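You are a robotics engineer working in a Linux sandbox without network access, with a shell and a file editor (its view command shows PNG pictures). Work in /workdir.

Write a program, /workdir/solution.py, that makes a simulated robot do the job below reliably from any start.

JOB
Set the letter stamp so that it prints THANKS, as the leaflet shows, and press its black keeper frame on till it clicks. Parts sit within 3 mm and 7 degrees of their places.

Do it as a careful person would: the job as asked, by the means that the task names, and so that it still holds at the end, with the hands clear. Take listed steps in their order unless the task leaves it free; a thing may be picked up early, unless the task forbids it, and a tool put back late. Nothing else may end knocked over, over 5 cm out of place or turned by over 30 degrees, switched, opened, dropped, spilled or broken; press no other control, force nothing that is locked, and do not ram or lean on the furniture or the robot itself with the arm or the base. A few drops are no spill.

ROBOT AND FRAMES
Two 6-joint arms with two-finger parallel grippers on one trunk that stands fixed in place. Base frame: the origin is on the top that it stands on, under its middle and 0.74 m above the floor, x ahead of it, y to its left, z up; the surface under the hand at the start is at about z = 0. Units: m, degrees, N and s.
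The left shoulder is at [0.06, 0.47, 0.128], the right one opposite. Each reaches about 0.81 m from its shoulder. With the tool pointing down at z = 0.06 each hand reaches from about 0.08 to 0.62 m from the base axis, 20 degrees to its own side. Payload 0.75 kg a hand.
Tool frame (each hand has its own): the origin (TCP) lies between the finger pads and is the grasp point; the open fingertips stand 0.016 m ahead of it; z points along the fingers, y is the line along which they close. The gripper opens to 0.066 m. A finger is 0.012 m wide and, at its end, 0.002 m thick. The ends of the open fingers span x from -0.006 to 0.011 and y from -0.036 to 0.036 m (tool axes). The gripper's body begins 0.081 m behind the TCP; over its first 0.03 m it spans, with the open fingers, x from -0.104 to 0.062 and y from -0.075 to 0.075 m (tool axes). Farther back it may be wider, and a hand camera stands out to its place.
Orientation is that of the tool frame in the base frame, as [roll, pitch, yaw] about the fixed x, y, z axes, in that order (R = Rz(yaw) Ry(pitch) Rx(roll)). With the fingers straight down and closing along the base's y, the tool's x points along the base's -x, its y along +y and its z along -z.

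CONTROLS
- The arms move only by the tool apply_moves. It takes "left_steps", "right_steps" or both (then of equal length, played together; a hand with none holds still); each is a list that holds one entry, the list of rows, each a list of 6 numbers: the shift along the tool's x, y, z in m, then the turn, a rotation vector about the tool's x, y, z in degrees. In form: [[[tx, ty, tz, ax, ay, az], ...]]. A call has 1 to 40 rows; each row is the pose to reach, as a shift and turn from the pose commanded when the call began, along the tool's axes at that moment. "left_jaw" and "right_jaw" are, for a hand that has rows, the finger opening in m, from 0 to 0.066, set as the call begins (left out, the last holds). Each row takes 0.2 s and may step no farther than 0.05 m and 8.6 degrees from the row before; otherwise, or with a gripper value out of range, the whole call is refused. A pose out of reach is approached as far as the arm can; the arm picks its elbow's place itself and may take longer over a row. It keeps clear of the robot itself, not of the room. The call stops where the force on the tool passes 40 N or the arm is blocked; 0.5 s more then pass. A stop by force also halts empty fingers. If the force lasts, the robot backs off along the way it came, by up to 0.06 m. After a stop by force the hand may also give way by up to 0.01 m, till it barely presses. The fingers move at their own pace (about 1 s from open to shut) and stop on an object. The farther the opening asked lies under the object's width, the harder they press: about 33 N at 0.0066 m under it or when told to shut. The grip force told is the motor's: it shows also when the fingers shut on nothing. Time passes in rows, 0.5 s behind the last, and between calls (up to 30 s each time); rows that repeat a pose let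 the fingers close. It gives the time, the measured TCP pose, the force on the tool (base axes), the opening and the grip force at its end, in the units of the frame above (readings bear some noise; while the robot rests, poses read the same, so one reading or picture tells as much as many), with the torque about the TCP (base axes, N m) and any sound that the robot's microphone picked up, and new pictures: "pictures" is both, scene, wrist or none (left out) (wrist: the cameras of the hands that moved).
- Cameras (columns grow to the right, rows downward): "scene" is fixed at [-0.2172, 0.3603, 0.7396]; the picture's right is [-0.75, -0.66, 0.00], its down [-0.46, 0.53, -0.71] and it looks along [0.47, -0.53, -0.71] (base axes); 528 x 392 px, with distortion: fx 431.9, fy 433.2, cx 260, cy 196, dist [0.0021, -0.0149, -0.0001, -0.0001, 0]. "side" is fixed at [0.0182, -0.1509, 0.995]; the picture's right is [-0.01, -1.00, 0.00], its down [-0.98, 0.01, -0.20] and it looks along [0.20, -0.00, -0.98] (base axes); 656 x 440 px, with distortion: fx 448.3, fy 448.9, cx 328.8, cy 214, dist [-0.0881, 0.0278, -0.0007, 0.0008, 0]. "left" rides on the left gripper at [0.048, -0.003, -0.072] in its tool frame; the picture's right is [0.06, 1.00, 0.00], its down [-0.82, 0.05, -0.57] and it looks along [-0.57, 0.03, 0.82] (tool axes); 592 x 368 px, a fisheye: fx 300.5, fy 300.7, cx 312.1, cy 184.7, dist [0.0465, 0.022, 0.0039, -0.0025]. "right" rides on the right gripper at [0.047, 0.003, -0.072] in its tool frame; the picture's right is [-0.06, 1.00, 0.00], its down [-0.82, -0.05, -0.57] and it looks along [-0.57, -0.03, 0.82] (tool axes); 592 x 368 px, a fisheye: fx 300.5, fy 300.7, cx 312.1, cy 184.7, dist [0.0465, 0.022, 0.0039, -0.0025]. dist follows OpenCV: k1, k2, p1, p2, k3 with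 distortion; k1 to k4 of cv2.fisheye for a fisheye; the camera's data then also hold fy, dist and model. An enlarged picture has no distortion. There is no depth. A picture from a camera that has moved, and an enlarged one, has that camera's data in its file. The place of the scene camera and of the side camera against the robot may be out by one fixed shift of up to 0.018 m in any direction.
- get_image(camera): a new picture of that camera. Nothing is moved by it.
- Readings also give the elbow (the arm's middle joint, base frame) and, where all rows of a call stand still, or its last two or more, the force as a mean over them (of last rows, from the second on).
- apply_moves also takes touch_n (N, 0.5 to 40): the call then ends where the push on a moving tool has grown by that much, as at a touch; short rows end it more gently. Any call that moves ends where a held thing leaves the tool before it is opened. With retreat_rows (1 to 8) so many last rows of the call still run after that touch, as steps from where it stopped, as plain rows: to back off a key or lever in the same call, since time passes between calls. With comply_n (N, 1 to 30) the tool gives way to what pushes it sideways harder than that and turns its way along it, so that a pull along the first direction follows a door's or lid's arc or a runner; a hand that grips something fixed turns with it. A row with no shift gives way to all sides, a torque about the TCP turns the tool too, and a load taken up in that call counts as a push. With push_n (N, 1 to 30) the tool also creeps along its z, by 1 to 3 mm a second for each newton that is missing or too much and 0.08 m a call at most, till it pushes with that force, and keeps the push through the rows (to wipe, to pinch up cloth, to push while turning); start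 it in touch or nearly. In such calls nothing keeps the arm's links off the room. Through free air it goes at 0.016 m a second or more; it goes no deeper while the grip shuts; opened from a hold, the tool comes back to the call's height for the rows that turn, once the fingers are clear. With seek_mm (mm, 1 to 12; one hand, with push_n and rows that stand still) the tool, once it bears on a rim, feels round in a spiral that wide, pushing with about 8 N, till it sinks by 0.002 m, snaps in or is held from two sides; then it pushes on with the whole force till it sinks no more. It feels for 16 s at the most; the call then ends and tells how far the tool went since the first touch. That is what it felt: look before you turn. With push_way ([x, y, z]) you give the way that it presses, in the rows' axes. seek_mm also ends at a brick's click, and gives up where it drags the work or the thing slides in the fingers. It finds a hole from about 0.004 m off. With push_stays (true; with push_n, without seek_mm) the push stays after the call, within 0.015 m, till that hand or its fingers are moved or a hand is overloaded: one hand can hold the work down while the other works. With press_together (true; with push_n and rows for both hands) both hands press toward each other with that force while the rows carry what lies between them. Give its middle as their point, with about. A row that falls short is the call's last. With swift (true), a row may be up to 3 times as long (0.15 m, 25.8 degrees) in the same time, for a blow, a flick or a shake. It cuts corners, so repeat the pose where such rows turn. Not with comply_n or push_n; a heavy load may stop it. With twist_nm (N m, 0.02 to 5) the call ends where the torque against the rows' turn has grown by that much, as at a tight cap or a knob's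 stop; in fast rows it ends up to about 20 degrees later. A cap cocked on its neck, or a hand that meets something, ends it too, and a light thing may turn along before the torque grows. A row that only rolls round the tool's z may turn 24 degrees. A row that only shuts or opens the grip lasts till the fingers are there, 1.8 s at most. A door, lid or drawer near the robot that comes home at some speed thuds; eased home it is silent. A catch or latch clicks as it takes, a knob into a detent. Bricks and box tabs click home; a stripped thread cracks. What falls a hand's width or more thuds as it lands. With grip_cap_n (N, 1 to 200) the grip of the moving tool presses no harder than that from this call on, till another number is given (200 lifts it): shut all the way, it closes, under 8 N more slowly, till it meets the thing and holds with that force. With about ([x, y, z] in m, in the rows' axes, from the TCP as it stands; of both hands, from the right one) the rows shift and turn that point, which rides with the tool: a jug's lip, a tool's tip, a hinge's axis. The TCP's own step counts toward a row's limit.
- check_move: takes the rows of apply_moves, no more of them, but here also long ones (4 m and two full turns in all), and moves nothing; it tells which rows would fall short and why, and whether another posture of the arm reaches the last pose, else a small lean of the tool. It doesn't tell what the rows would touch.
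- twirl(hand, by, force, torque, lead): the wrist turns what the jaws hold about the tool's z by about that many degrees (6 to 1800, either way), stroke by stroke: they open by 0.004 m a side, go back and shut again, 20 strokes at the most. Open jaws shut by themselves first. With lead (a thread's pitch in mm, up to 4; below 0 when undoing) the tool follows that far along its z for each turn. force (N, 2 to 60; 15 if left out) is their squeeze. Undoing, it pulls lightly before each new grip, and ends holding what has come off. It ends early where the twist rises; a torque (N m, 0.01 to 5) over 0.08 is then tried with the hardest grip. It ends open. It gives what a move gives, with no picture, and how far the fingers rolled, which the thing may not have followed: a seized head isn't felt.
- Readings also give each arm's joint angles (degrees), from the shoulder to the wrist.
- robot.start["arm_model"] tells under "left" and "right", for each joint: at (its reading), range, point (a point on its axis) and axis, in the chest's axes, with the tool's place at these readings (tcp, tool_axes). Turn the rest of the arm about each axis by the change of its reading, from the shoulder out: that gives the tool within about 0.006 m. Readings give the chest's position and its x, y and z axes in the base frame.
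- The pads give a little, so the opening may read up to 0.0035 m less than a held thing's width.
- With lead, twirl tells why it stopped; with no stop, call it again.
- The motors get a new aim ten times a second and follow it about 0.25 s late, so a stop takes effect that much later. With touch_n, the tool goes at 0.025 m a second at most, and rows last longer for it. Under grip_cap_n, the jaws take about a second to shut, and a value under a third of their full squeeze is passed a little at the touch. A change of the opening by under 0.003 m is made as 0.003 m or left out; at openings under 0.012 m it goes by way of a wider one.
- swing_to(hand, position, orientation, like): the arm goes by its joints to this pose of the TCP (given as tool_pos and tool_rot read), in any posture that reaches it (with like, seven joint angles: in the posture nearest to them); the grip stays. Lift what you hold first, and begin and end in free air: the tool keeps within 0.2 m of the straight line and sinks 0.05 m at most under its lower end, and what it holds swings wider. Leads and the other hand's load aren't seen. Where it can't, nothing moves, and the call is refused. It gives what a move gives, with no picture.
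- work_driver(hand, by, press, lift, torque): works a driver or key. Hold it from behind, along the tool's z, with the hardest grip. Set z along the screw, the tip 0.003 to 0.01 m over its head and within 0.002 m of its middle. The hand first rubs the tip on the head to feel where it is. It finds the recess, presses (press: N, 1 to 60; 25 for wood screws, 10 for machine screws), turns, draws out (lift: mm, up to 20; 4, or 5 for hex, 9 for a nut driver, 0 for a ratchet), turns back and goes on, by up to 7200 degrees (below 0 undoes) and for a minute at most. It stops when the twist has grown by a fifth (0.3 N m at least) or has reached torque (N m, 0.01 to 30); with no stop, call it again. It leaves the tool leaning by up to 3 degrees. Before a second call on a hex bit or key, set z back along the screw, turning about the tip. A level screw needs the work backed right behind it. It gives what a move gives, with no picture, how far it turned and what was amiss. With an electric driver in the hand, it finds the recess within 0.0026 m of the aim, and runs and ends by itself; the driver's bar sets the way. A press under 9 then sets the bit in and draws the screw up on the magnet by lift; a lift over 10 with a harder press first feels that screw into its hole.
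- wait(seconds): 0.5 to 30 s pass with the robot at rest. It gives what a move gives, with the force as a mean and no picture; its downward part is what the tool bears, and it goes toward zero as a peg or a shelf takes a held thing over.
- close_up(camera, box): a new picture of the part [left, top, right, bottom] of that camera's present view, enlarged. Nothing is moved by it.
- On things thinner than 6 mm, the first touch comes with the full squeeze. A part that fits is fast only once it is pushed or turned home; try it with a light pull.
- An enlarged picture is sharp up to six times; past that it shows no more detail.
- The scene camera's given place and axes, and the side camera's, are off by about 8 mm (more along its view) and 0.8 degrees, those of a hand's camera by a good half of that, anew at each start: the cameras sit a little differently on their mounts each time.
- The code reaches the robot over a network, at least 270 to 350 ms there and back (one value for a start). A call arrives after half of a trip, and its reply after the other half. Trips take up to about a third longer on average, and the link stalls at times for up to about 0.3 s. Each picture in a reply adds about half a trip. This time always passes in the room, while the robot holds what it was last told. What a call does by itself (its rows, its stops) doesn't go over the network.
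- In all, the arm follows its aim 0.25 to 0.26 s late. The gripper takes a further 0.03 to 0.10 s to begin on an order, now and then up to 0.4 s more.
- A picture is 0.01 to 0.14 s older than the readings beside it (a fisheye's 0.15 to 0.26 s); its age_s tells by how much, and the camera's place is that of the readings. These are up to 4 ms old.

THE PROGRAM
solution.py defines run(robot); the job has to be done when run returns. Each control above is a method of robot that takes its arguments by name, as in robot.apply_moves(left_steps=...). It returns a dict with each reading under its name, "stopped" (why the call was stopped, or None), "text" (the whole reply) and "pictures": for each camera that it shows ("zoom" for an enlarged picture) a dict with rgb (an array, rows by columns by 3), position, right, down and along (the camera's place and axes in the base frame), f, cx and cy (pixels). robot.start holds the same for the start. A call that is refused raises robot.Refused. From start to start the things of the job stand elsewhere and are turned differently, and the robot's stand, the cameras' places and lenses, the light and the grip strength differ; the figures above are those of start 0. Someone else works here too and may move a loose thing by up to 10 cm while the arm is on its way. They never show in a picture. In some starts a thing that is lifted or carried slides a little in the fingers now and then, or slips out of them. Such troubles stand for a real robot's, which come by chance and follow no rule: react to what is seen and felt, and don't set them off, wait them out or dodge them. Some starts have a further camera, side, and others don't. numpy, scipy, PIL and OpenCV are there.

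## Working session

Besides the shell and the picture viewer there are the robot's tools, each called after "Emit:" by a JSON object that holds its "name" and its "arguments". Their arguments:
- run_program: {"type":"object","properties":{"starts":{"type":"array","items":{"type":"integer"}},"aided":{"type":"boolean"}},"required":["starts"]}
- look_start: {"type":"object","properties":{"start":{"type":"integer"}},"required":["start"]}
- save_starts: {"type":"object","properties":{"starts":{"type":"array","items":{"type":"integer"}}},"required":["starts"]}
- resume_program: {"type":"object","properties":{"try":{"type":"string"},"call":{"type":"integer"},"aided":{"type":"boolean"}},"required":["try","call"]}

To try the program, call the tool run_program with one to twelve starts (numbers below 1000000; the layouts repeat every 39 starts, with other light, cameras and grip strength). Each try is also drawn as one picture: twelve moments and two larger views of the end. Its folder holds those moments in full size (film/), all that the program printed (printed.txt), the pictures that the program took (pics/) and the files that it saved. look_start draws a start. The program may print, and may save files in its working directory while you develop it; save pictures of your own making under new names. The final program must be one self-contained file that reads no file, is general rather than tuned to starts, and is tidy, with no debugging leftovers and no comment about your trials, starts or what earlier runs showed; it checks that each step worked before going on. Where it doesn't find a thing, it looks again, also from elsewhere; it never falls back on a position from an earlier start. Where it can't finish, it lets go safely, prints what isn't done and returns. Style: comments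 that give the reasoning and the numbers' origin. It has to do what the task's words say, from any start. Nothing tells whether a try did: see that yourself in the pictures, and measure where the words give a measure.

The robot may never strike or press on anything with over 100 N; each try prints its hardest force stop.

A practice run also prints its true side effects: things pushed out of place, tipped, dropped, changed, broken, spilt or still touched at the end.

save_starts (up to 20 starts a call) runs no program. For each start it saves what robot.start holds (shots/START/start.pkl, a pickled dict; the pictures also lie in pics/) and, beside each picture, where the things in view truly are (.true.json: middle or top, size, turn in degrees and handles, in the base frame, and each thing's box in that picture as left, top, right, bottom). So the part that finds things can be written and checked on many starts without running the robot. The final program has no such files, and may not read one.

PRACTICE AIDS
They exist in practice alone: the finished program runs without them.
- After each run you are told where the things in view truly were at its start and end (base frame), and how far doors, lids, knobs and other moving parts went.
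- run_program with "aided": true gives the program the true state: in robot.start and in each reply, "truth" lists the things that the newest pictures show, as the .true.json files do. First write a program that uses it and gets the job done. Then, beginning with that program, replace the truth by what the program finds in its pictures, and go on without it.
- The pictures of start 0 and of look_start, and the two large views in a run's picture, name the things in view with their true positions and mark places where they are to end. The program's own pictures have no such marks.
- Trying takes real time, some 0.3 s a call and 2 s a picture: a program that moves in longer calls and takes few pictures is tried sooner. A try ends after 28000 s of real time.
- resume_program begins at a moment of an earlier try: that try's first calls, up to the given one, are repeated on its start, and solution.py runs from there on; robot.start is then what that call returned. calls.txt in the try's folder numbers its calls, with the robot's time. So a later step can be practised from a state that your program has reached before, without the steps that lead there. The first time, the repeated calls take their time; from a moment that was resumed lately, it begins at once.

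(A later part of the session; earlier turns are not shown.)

Emit:
{"name": "run_program", "arguments": {"starts": [20944,25276,29609,33943,38277,42611,46943,51276,55608,59940]}}

```text
start 20944: the program ran to its end; ended at 595 s after 230 calls; force stops 0; side effects: none; picture: runs/052_start20944/film.png
truly, at the start (base frame, m): maple stamp mount middle [0.153, -0.128, 0.016], turned -151.0 degrees; red letter block middle [0.292, -0.307, 0.015], turned 173.0 degrees; orange letter block middle [0.412, 0.11, 0.015], turned 78.0 degrees; yellow letter block middle [0.263, 0.0, 0.015], turned -140.0 degrees; green letter block middle [0.298, -0.104, 0.015], turned 72.0 degrees; blue letter block middle [0.375, -0.386, 0.015], turned 45.0 degrees; purple letter block middle [0.123, -0.033, 0.015], turned 147.0 degrees; black keeper frame middle [0.36, -0.06, 0.015], turned -90.0 degrees; pink letter block middle [0.303, 0.14, 0.015], turned -90.0 degrees; teal letter block middle [0.303, -0.2, 0.015], turned -90.0 degrees; leaflet middle [0.573, -0.082, 0.133], turned -90.0 degrees; treats chalkboard middle [0.375, 0.37, 0.072], turned -90.0 degrees; white ball finial middle [0.245, 0.322, 0.011], turned -90.0 degrees; white ball finial middle [0.245, 0.38, 0.011], turned -90.0 degrees
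truly, at the end (base frame, m): maple stamp mount middle [0.151, -0.128, 0.016], turned -152.0 degrees; red letter block middle [0.2, -0.102, 0.031], turned 28.0 degrees; orange letter block middle [0.18, -0.112, 0.031], turned 28.0 degrees; yellow letter block middle [0.161, -0.122, 0.031], turned 28.0 degrees; green letter block middle [0.142, -0.132, 0.031], turned -152.0 degrees; blue letter block middle [0.122, -0.143, 0.031], turned 28.0 degrees; purple letter block middle [0.102, -0.153, 0.031], turned 28.0 degrees; black keeper frame middle [0.151, -0.128, 0.028], turned -152.0 degrees; treats chalkboard middle [0.375, 0.37, 0.072], turned -90.0 degrees; white ball finial middle [0.245, 0.38, 0.011], turned -90.0 degrees; white ball finial middle [0.245, 0.322, 0.011], turned -90.0 degrees; terrazzo sign foot middle [0.28, 0.54, 0.016], turned -90.0 degrees; teal letter block middle [0.303, -0.2, 0.015], turned -90.0 degrees; pink letter block middle [0.303, 0.14, 0.015], turned -90.0 degrees; grooved post middle [0.317, 0.725, 0.08], turned 0.0 degrees; grooved post middle [0.253, 0.725, 0.08], turned 0.0 degrees
T: the fingers closed to 0 mm on T
T: T is not where it was
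The stamp is set and its keeper has clicked.

start 25276: the program ran to its end; ended at 618 s after 239 calls; force stops 0; side effects: none; picture: runs/052_start25276/film.png
truly, at the start (base frame, m): maple stamp mount middle [0.174, -0.173, 0.016], turned -89.0 degrees; red letter block middle [0.158, 0.207, 0.015], turned 64.0 degrees; orange letter block middle [0.428, -0.233, 0.015], turned -34.0 degrees; yellow letter block middle [0.414, 0.093, 0.015], turned -171.0 degrees; green letter block middle [0.427, 0.013, 0.015], turned -90.0 degrees; blue letter block middle [0.169, 0.033, 0.015], turned 51.0 degrees; purple letter block middle [0.095, 0.077, 0.015], turned -116.0 degrees; black keeper frame middle [0.36, -0.06, 0.015], turned -90.0 degrees; pink letter block middle [0.303, 0.14, 0.015], turned -90.0 degrees; teal letter block middle [0.303, -0.2, 0.015], turned -90.0 degrees; leaflet middle [0.598, -0.138, 0.133], turned -89.0 degrees; treats chalkboard middle [0.375, 0.37, 0.072], turned -90.0 degrees; white ball finial middle [0.245, 0.322, 0.011], turned -90.0 degrees; white ball finial middle [0.245, 0.38, 0.011], turned -90.0 degrees
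truly, at the end (base frame, m): maple stamp mount middle [0.172, -0.177, 0.016], turned -89.0 degrees; red letter block middle [0.17, -0.122, 0.031], turned 91.0 degrees; orange letter block middle [0.171, -0.144, 0.031], turned 91.0 degrees; yellow letter block middle [0.171, -0.166, 0.031], turned 91.0 degrees; green letter block middle [0.172, -0.188, 0.031], turned -89.0 degrees; blue letter block middle [0.172, -0.21, 0.031], turned 91.0 degrees; purple letter block middle [0.173, -0.232, 0.031], turned 91.0 degrees; black keeper frame middle [0.172, -0.177, 0.028], turned -89.0 degrees; treats chalkboard middle [0.375, 0.37, 0.072], turned -90.0 degrees; white ball finial middle [0.245, 0.38, 0.011], turned -90.0 degrees; white ball finial middle [0.245, 0.322, 0.011], turned -90.0 degrees; terrazzo sign foot middle [0.28, 0.54, 0.016], turned -90.0 degrees; teal letter block middle [0.303, -0.2, 0.015], turned -90.0 degrees; pink letter block middle [0.303, 0.14, 0.015], turned -90.0 degrees; grooved post middle [0.317, 0.725, 0.08], turned 0.0 degrees; grooved post middle [0.253, 0.725, 0.08], turned 0.0 degrees
T: T is not where it was
The stamp is set and its keeper has clicked.

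start 29609: the program ran to its end; ended at 560 s after 218 calls; force stops 0; side effects: none; picture: runs/052_start29609/film.png
truly, at the start (base frame, m): maple stamp mount middle [0.382, -0.309, 0.016], turned -112.0 degrees; red letter block middle [0.333, 0.126, 0.015], turned -74.0 degrees; orange letter block middle [0.27, -0.076, 0.015], turned -1.0 degrees; yellow letter block middle [0.202, -0.048, 0.015], turned -17.0 degrees; green letter block middle [0.204, -0.205, 0.015], turned -168.0 degrees; blue letter block middle [0.189, -0.14, 0.015], turned -26.0 degrees; purple letter block middle [0.414, -0.035, 0.015], turned 62.0 degrees; black keeper frame middle [0.355, -0.111, 0.015], turned -89.0 degrees; pink letter block middle [0.303, 0.09, 0.015], turned -90.0 degrees; teal letter block middle [0.303, -0.25, 0.015], turned -90.0 degrees; leaflet middle [0.599, -0.065, 0.133], turned -88.0 degrees; white ball finial middle [0.245, 0.272, 0.011], turned -90.0 degrees; treats chalkboard middle [0.375, 0.32, 0.072], turned -90.0 degrees; white ball finial middle [0.245, 0.33, 0.011], turned -90.0 degrees
truly, at the end (base frame, m): maple stamp mount middle [0.384, -0.31, 0.016], turned -112.0 degrees; red letter block middle [0.404, -0.259, 0.031], turned 68.0 degrees; orange letter block middle [0.396, -0.279, 0.031], turned 68.0 degrees; yellow letter block middle [0.388, -0.299, 0.031], turned 68.0 degrees; green letter block middle [0.38, -0.32, 0.031], turned -112.0 degrees; blue letter block middle [0.372, -0.34, 0.031], turned 68.0 degrees; purple letter block middle [0.363, -0.361, 0.031], turned -112.0 degrees; black keeper frame middle [0.384, -0.31, 0.028], turned -112.0 degrees; treats chalkboard middle [0.375, 0.32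, 0.072], turned -90.0 degrees; white ball finial middle [0.245, 0.33, 0.011], turned -90.0 degrees; terrazzo sign foot middle [0.28, 0.49, 0.016], turned -90.0 degrees; white ball finial middle [0.245, 0.272, 0.011], turned -90.0 degrees; teal letter block middle [0.303, -0.25, 0.015], turned -90.0 degrees; grooved post middle [0.317, 0.675, 0.08], turned 0.0 degrees; grooved post middle [0.253, 0.675, 0.08], turned 0.0 degrees; pink letter block middle [0.303, 0.09, 0.015], turned -90.0 degrees
The stamp is set and its keeper has clicked.

start 33943: the program ran to its end; ended at 646 s after 247 calls; force stops 0; side effects: none; picture: runs/052_start33943/film.png
truly, at the start (base frame, m): maple stamp mount middle [0.238, -0.145, 0.016], turned -83.0 degrees; red letter block middle [0.379, 0.195, 0.015], turned -83.0 degrees; orange letter block middle [0.395, -0.327, 0.015], turned -71.0 degrees; yellow letter block middle [0.352, 0.054, 0.015], turned -93.0 degrees; green letter block middle [0.229, 0.057, 0.015], turned 126.0 degrees; blue letter block middle [0.221, 0.162, 0.015], turned 113.0 degrees; purple letter block middle [0.162, 0.051, 0.015], turned 78.0 degrees; black keeper frame middle [0.36, -0.06, 0.015], turned -90.0 degrees; pink letter block middle [0.303, 0.14, 0.015], turned -90.0 degrees; leaflet middle [0.582, 0.007, 0.133], turned -81.0 degrees; teal letter block middle [0.303, -0.2, 0.015], turned -90.0 degrees; treats chalkboard middle [0.375, 0.37, 0.072], turned -90.0 degrees; white ball finial middle [0.245, 0.322, 0.011], turned -90.0 degrees; white ball finial middle [0.245, 0.38, 0.011], turned -90.0 degrees
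truly, at the end (base frame, m): maple stamp mount middle [0.236, -0.144, 0.016], turned -83.0 degrees; red letter block middle [0.229, -0.09, 0.031], turned 97.0 degrees; orange letter block middle [0.232, -0.112, 0.031], turned 97.0 degrees; yellow letter block middle [0.235, -0.134, 0.031], turned 97.0 degrees; green letter block middle [0.237, -0.155, 0.031], turned 97.0 degrees; blue letter block middle [0.24, -0.177, 0.031], turned 97.0 degrees; purple letter block middle [0.243, -0.199, 0.031], turned -83.0 degrees; black keeper frame middle [0.236, -0.144, 0.028], turned -83.0 degrees; treats chalkboard middle [0.375, 0.37, 0.072], turned -90.0 degrees; white ball finial middle [0.245, 0.38, 0.011], turned -90.0 degrees; white ball finial middle [0.245, 0.322, 0.011], turned -90.0 degrees; terrazzo sign foot middle [0.28, 0.54, 0.016], turned -90.0 degrees; teal letter block middle [0.303, -0.2, 0.015], turned -90.0 degrees; pink letter block middle [0.303, 0.14, 0.015], turned -90.0 degrees; grooved post middle [0.317, 0.725, 0.08], turned 0.0 degrees; grooved post middle [0.253, 0.725, 0.08], turned 0.0 degrees
The stamp is set and its keeper has clicked.

start 38277: the program ran to its end; ended at 514 s after 212 calls; force stops 0; side effects: none; picture: runs/052_start38277/film.png
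truly, at the start (base frame, m): maple stamp mount middle [0.117, -0.286, 0.016], turned -159.0 degrees; red letter block middle [0.259, -0.052, 0.015], turned 59.0 degrees; orange letter block middle [0.307, -0.351, 0.015], turned 169.0 degrees; yellow letter block middle [0.289, -0.003, 0.015], turned 111.0 degrees; green letter block middle [0.122, -0.1, 0.015], turned 38.0 degrees; blue letter block middle [0.279, -0.236, 0.015], turned -103.0 degrees; purple letter block middle [0.219, -0.148, 0.015], turned 168.0 degrees; black keeper frame middle [0.36, -0.16, 0.015], turned -90.0 degrees; grooved post middle [0.317, 0.625, 0.08], turned 0.0 degrees; leaflet middle [0.594, 0.53, 0.133], turned -90.0 degrees; treats chalkboard middle [0.375, 0.27, 0.072], turned -90.0 degrees; grooved post middle [0.253, 0.625, 0.08], turned 0.0 degrees; terrazzo sign foot middle [0.28, 0.44, 0.016], turned -90.0 degrees; teal letter block middle [0.303, -0.3, 0.015], turned -90.0 degrees; white ball finial middle [0.245, 0.28, 0.011], turned -90.0 degrees; white ball finial middle [0.245, 0.222, 0.011], turned -90.0 degrees
truly, at the end (base frame, m): maple stamp mount middle [0.116, -0.285, 0.016], turned -158.0 degrees; red letter block middle [0.065, -0.305, 0.031], turned -158.0 degrees; orange letter block middle [0.086, -0.297, 0.031], turned -158.0 degrees; yellow letter block middle [0.106, -0.288, 0.031], turned -158.0 degrees; green letter block middle [0.127, -0.28, 0.031], turned -158.0 degrees; blue letter block middle [0.147, -0.272, 0.031], turned -158.0 degrees; purple letter block middle [0.167, -0.264, 0.031], turned 22.0 degrees; black keeper frame middle [0.116, -0.285, 0.028], turned -158.0 degrees; treats chalkboard middle [0.375, 0.27, 0.072], turned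 -90.0 degrees; terrazzo sign foot middle [0.28, 0.44, 0.016], turned -90.0 degrees; teal letter block middle [0.303, -0.3, 0.015], turned -90.0 degrees; white ball finial middle [0.245, 0.28, 0.011], turned -90.0 degrees; white ball finial middle [0.245, 0.222, 0.011], turned -90.0 degrees; grooved post middle [0.317, 0.625, 0.08], turned 0.0 degrees; grooved post middle [0.253, 0.625, 0.08], turned 0.0 degrees; leaflet middle [0.594, 0.53, 0.133], turned -90.0 degrees
The stamp is set and its keeper has clicked.

start 42611: the program ran to its end; ended at 598 s after 242 calls; force stops 0; side effects: none; picture: runs/052_start42611/film.png
truly, at the start (base frame, m): maple stamp mount middle [0.139, -0.147, 0.016], turned -63.0 degrees; red letter block middle [0.226, 0.134, 0.015], turned 147.0 degrees; orange letter block middle [0.3, -0.306, 0.015], turned -161.0 degrees; yellow letter block middle [0.152, 0.136, 0.015], turned -74.0 degrees; green letter block middle [0.424, -0.288, 0.015], turned 80.0 degrees; blue letter block middle [0.166, 0.004, 0.015], turned 50.0 degrees; purple letter block middle [0.285, -0.039, 0.015], turned 67.0 degrees; black keeper frame middle [0.36, -0.06, 0.015], turned -90.0 degrees; treats chalkboard middle [0.375, 0.37, 0.072], turned -90.0 degrees; terrazzo sign foot middle [0.28, 0.54, 0.016], turned -90.0 degrees; white ball finial middle [0.245, 0.38, 0.011], turned -90.0 degrees; leaflet middle [0.594, 0.63, 0.133], turned -90.0 degrees; white ball finial middle [0.245, 0.322, 0.011], turned -90.0 degrees; grooved post middle [0.317, 0.725, 0.08], turned 0.0 degrees; grooved post middle [0.253, 0.725, 0.08], turned 0.0 degrees; teal letter block middle [0.303, -0.2, 0.015], turned -90.0 degrees
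truly, at the end (base frame, m): maple stamp mount middle [0.139, -0.145, 0.016], turned -63.0 degrees; red letter block middle [0.115, -0.096, 0.031], turned 117.0 degrees; orange letter block middle [0.125, -0.115, 0.031], turned 117.0 degrees; yellow letter block middle [0.134, -0.134, 0.031], turned 117.0 degrees; green letter block middle [0.144, -0.154, 0.031], turned 117.0 degrees; blue letter block middle [0.154, -0.174, 0.031], turned 117.0 degrees; purple letter block middle [0.164, -0.193, 0.031], turned -63.0 degrees; black keeper frame middle [0.139, -0.145, 0.028], turned -63.0 degrees; treats chalkboard middle [0.375, 0.37, 0.072], turned -90.0 degrees; white ball finial middle [0.245, 0.38, 0.011], turned -90.0 degrees; white ball finial middle [0.245, 0.322, 0.011], turned -90.0 degrees; terrazzo sign foot middle [0.28, 0.54, 0.016], turned -90.0 degrees; teal letter block middle [0.303, -0.2, 0.015], turned -90.0 degrees; pink letter block middle [0.303, 0.14, 0.015], turned -90.0 degrees; grooved post middle [0.317, 0.725, 0.08], turned 0.0 degrees; grooved post middle [0.253, 0.725, 0.08], turned 0.0 degrees
T: T did not go in
The stamp is set and its keeper has clicked.

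start 46943: the program ran to its end; ended at 581 s after 229 calls; force stops 0; side effects: none; picture: runs/052_start46943/film.png
truly, at the start (base frame, m): maple stamp mount middle [0.119, 0.048, 0.016], turned 72.0 degrees; red letter block middle [0.176, 0.188, 0.015], turned -25.0 degrees; orange letter block middle [0.302, -0.038, 0.015], turned 177.0 degrees; yellow letter block middle [0.214, -0.007, 0.015], turned -124.0 degrees; green letter block middle [0.409, -0.011, 0.015], turned 98.0 degrees; blue letter block middle [0.411, 0.065, 0.015], turned -108.0 degrees; purple letter block middle [0.198, 0.12, 0.015], turned -98.0 degrees; black keeper frame middle [0.36, -0.06, 0.015], turned -90.0 degrees; teal letter block middle [0.303, -0.2, 0.015], turned -90.0 degrees; pink letter block middle [0.303, 0.14, 0.015], turned -90.0 degrees; treats chalkboard middle [0.375, 0.37, 0.072], turned -90.0 degrees; leaflet middle [0.591, 0.056, 0.133], turned -94.0 degrees; white ball finial middle [0.245, 0.322, 0.011], turned -90.0 degrees; white ball finial middle [0.245, 0.38, 0.011], turned -90.0 degrees; terrazzo sign foot middle [0.28, 0.54, 0.016], turned -90.0 degrees
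truly, at the end (base frame, m): maple stamp mount middle [0.12, 0.05, 0.016], turned 72.0 degrees; red letter block middle [0.103, -0.002, 0.031], turned -108.0 degrees; orange letter block middle [0.109, 0.019, 0.031], turned 72.0 degrees; yellow letter block middle [0.116, 0.04, 0.031], turned -108.0 degrees; green letter block middle [0.123, 0.06, 0.031], turned 72.0 degrees; blue letter block middle [0.13, 0.081, 0.031], turned -108.0 degrees; purple letter block middle [0.137, 0.102, 0.031], turned -108.0 degrees; black keeper frame middle [0.12, 0.05, 0.028], turned 72.0 degrees; treats chalkboard middle [0.375, 0.37, 0.072], turned -90.0 degrees; white ball finial middle [0.245, 0.38, 0.011], turned -90.0 degrees; white ball finial middle [0.245, 0.322, 0.011], turned -90.0 degrees; terrazzo sign foot middle [0.28, 0.54, 0.016], turned -90.0 degrees; teal letter block middle [0.303, -0.2, 0.015], turned -90.0 degrees; pink letter block middle [0.303, 0.14, 0.015], turned -90.0 degrees; grooved post middle [0.317, 0.725, 0.08], turned 0.0 degrees; grooved post middle [0.253, 0.725, 0.08], turned 0.0 degrees
The stamp is set and its keeper has clicked.

start 51276: the program ran to its end; ended at 502 s after 210 calls; force stops 0; side effects: none; picture: runs/052_start51276/film.png
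truly, at the start (base frame, m): maple stamp mount middle [0.38, -0.189, 0.016], turned -96.0 degrees; red letter block middle [0.053, -0.071, 0.015], turned 160.0 degrees; orange letter block middle [0.249, -0.117, 0.015], turned 94.0 degrees; yellow letter block middle [0.204, -0.176, 0.015], turned -45.0 degrees; green letter block middle [0.167, -0.082, 0.015], turned 114.0 degrees; blue letter block middle [0.178, -0.256, 0.015], turned -60.0 degrees; purple letter block middle [0.293, -0.008, 0.015], turned 105.0 degrees; black keeper frame middle [0.31, -0.16, 0.015], turned -90.0 degrees; pink letter block middle [0.253, 0.04, 0.015], turned -90.0 degrees; leaflet middle [0.532, -0.119, 0.133], turned -91.0 degrees; treats chalkboard middle [0.325, 0.27, 0.072], turned -90.0 degrees; white ball finial middle [0.195, 0.222, 0.011], turned -90.0 degrees; teal letter block middle [0.253, -0.3, 0.015], turned -90.0 degrees; white ball finial middle [0.195, 0.28, 0.011], turned -90.0 degrees
truly, at the end (base frame, m): maple stamp mount middle [0.38, -0.191, 0.016], turned -96.0 degrees; red letter block middle [0.386, -0.136, 0.031], turned 84.0 degrees; orange letter block middle [0.384, -0.158, 0.031], turned 84.0 degrees; yellow letter block middle [0.381, -0.18, 0.031], turned 84.0 degrees; green letter block middle [0.379, -0.202, 0.031], turned -96.0 degrees; blue letter block middle [0.377, -0.224, 0.031], turned 84.0 degrees; purple letter block middle [0.374, -0.246, 0.031], turned 84.0 degrees; black keeper frame middle [0.38, -0.191, 0.028], turned -96.0 degrees; treats chalkboard middle [0.325, 0.27, 0.072], turned -90.0 degrees; terrazzo sign foot middle [0.23, 0.44, 0.016], turned -90.0 degrees; teal letter block middle [0.253, -0.3, 0.015],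 turned -90.0 degrees; white ball finial middle [0.195, 0.28, 0.011], turned -90.0 degrees; grooved post middle [0.267, 0.625, 0.08], turned 0.0 degrees; white ball finial middle [0.195, 0.222, 0.011], turned -90.0 degrees; grooved post middle [0.203, 0.625, 0.08], turned 0.0 degrees; leaflet middle [0.544, 0.53, 0.133], turned -90.0 degrees
T: T is not where it was
The stamp is set and its keeper has clicked.

start 55608: the program ran to its end; ended at 511 s after 212 calls; force stops 0; side effects: none; picture: runs/052_start55608/film.png
truly, at the start (base frame, m): maple stamp mount middle [0.241, -0.005, 0.016], turned 65.0 degrees; red letter block middle [0.15, -0.238, 0.015], turned -73.0 degrees; orange letter block middle [0.319, -0.253, 0.015], turned -120.0 degrees; yellow letter block middle [0.129, 0.207, 0.015], turned 177.0 degrees; green letter block middle [0.152, -0.073, 0.015], turned 164.0 degrees; blue letter block middle [0.26, -0.232, 0.015], turned 86.0 degrees; purple letter block middle [0.42, -0.068, 0.015], turned -160.0 degrees; black keeper frame middle [0.36, -0.06, 0.015], turned -90.0 degrees; pink letter block middle [0.303, 0.14, 0.015], turned -90.0 degrees; teal letter block middle [0.303, -0.2, 0.015], turned -90.0 degrees; leaflet middle [0.585, -0.123, 0.133], turned -92.0 degrees; treats chalkboard middle [0.375, 0.37, 0.072], turned -90.0 degrees; white ball finial middle [0.245, 0.322, 0.011], turned -90.0 degrees; white ball finial middle [0.245, 0.38, 0.011], turned -90.0 degrees
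truly, at the end (base frame, m): maple stamp mount middle [0.241, -0.007, 0.016], turned 66.0 degrees; red letter block middle [0.264, 0.043, 0.031], turned 65.0 degrees; orange letter block middle [0.255, 0.023, 0.031], turned -115.0 degrees; yellow letter block middle [0.246, 0.003, 0.031], turned 65.0 degrees; green letter block middle [0.237, -0.017, 0.031], turned -115.0 degrees; blue letter block middle [0.227, -0.037, 0.031], turned 66.0 degrees; purple letter block middle [0.219, -0.057, 0.031], turned -115.0 degrees; black keeper frame middle [0.241, -0.007, 0.028], turned 66.0 degrees; treats chalkboard middle [0.375, 0.37, 0.072], turned -90.0 degrees; white ball finial middle [0.245, 0.38, 0.011], turned -90.0 degrees; white ball finial middle [0.245, 0.322, 0.011], turned -90.0 degrees; terrazzo sign foot middle [0.28, 0.54, 0.016], turned -90.0 degrees; teal letter block middle [0.303, -0.2, 0.015], turned -90.0 degrees; pink letter block middle [0.303, 0.14, 0.015], turned -90.0 degrees; grooved post middle [0.317, 0.725, 0.08], turned 0.0 degrees; grooved post middle [0.253, 0.725, 0.08], turned 0.0 degrees
The stamp is set and its keeper has clicked.

start 59940: the program ran to its end; ended at 629 s after 242 calls; force stops 0; side effects: none; picture: runs/052_start59940/film.png
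truly, at the start (base frame, m): maple stamp mount middle [0.157, -0.313, 0.016], turned -7.0 degrees; red letter block middle [0.148, 0.069, 0.015], turned -169.0 degrees; orange letter block middle [0.471, -0.143, 0.015], turned -93.0 degrees; yellow letter block middle [0.212, 0.248, 0.015], turned -171.0 degrees; green letter block middle [0.233, -0.194, 0.015], turned 100.0 degrees; blue letter block middle [0.284, 0.009, 0.015], turned -74.0 degrees; purple letter block middle [0.216, 0.156, 0.015], turned -155.0 degrees; black keeper frame middle [0.36, -0.06, 0.015], turned -90.0 degrees; treats chalkboard middle [0.375, 0.37, 0.072], turned -90.0 degrees; terrazzo sign foot middle [0.28, 0.54, 0.016], turned -90.0 degrees; white ball finial middle [0.245, 0.38, 0.011], turned -90.0 degrees; leaflet middle [0.594, 0.63, 0.133], turned -90.0 degrees; teal letter block middle [0.303, -0.2, 0.015], turned -90.0 degrees; grooved post middle [0.317, 0.725, 0.08], turned 0.0 degrees; white ball finial middle [0.245, 0.322, 0.011], turned -90.0 degrees; grooved post middle [0.253, 0.725, 0.08], turned 0.0 degrees
truly, at the end (base frame, m): maple stamp mount middle [0.157, -0.314, 0.016], turned -7.0 degrees; red letter block middle [0.212, -0.321, 0.031], turned -7.0 degrees; orange letter block middle [0.19, -0.318, 0.031], turned -7.0 degrees; yellow letter block middle [0.168, -0.315, 0.031], turned -7.0 degrees; green letter block middle [0.146, -0.312, 0.031], turned 172.0 degrees; blue letter block middle [0.124, -0.31, 0.031], turned -7.0 degrees; purple letter block middle [0.103, -0.307, 0.031], turned 173.0 degrees; black keeper frame middle [0.157, -0.314, 0.028], turned -7.0 degrees; treats chalkboard middle [0.375, 0.37, 0.072], turned -90.0 degrees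; white ball finial middle [0.245, 0.38, 0.011], turned -90.0 degrees; white ball finial middle [0.245, 0.322, 0.011], turned -90.0 degrees; terrazzo sign foot middle [0.28, 0.54, 0.016], turned -90.0 degrees; teal letter block middle [0.303, -0.2, 0.015], turned -90.0 degrees; pink letter block middle [0.303, 0.14, 0.015], turned -90.0 degrees; grooved post middle [0.317, 0.725, 0.08], turned 0.0 degrees; grooved post middle [0.253, 0.725, 0.08], turned 0.0 degrees
A: the fingers closed to 0 mm on A
A: A has been moved
The stamp is set and its keeper has clicked.
```

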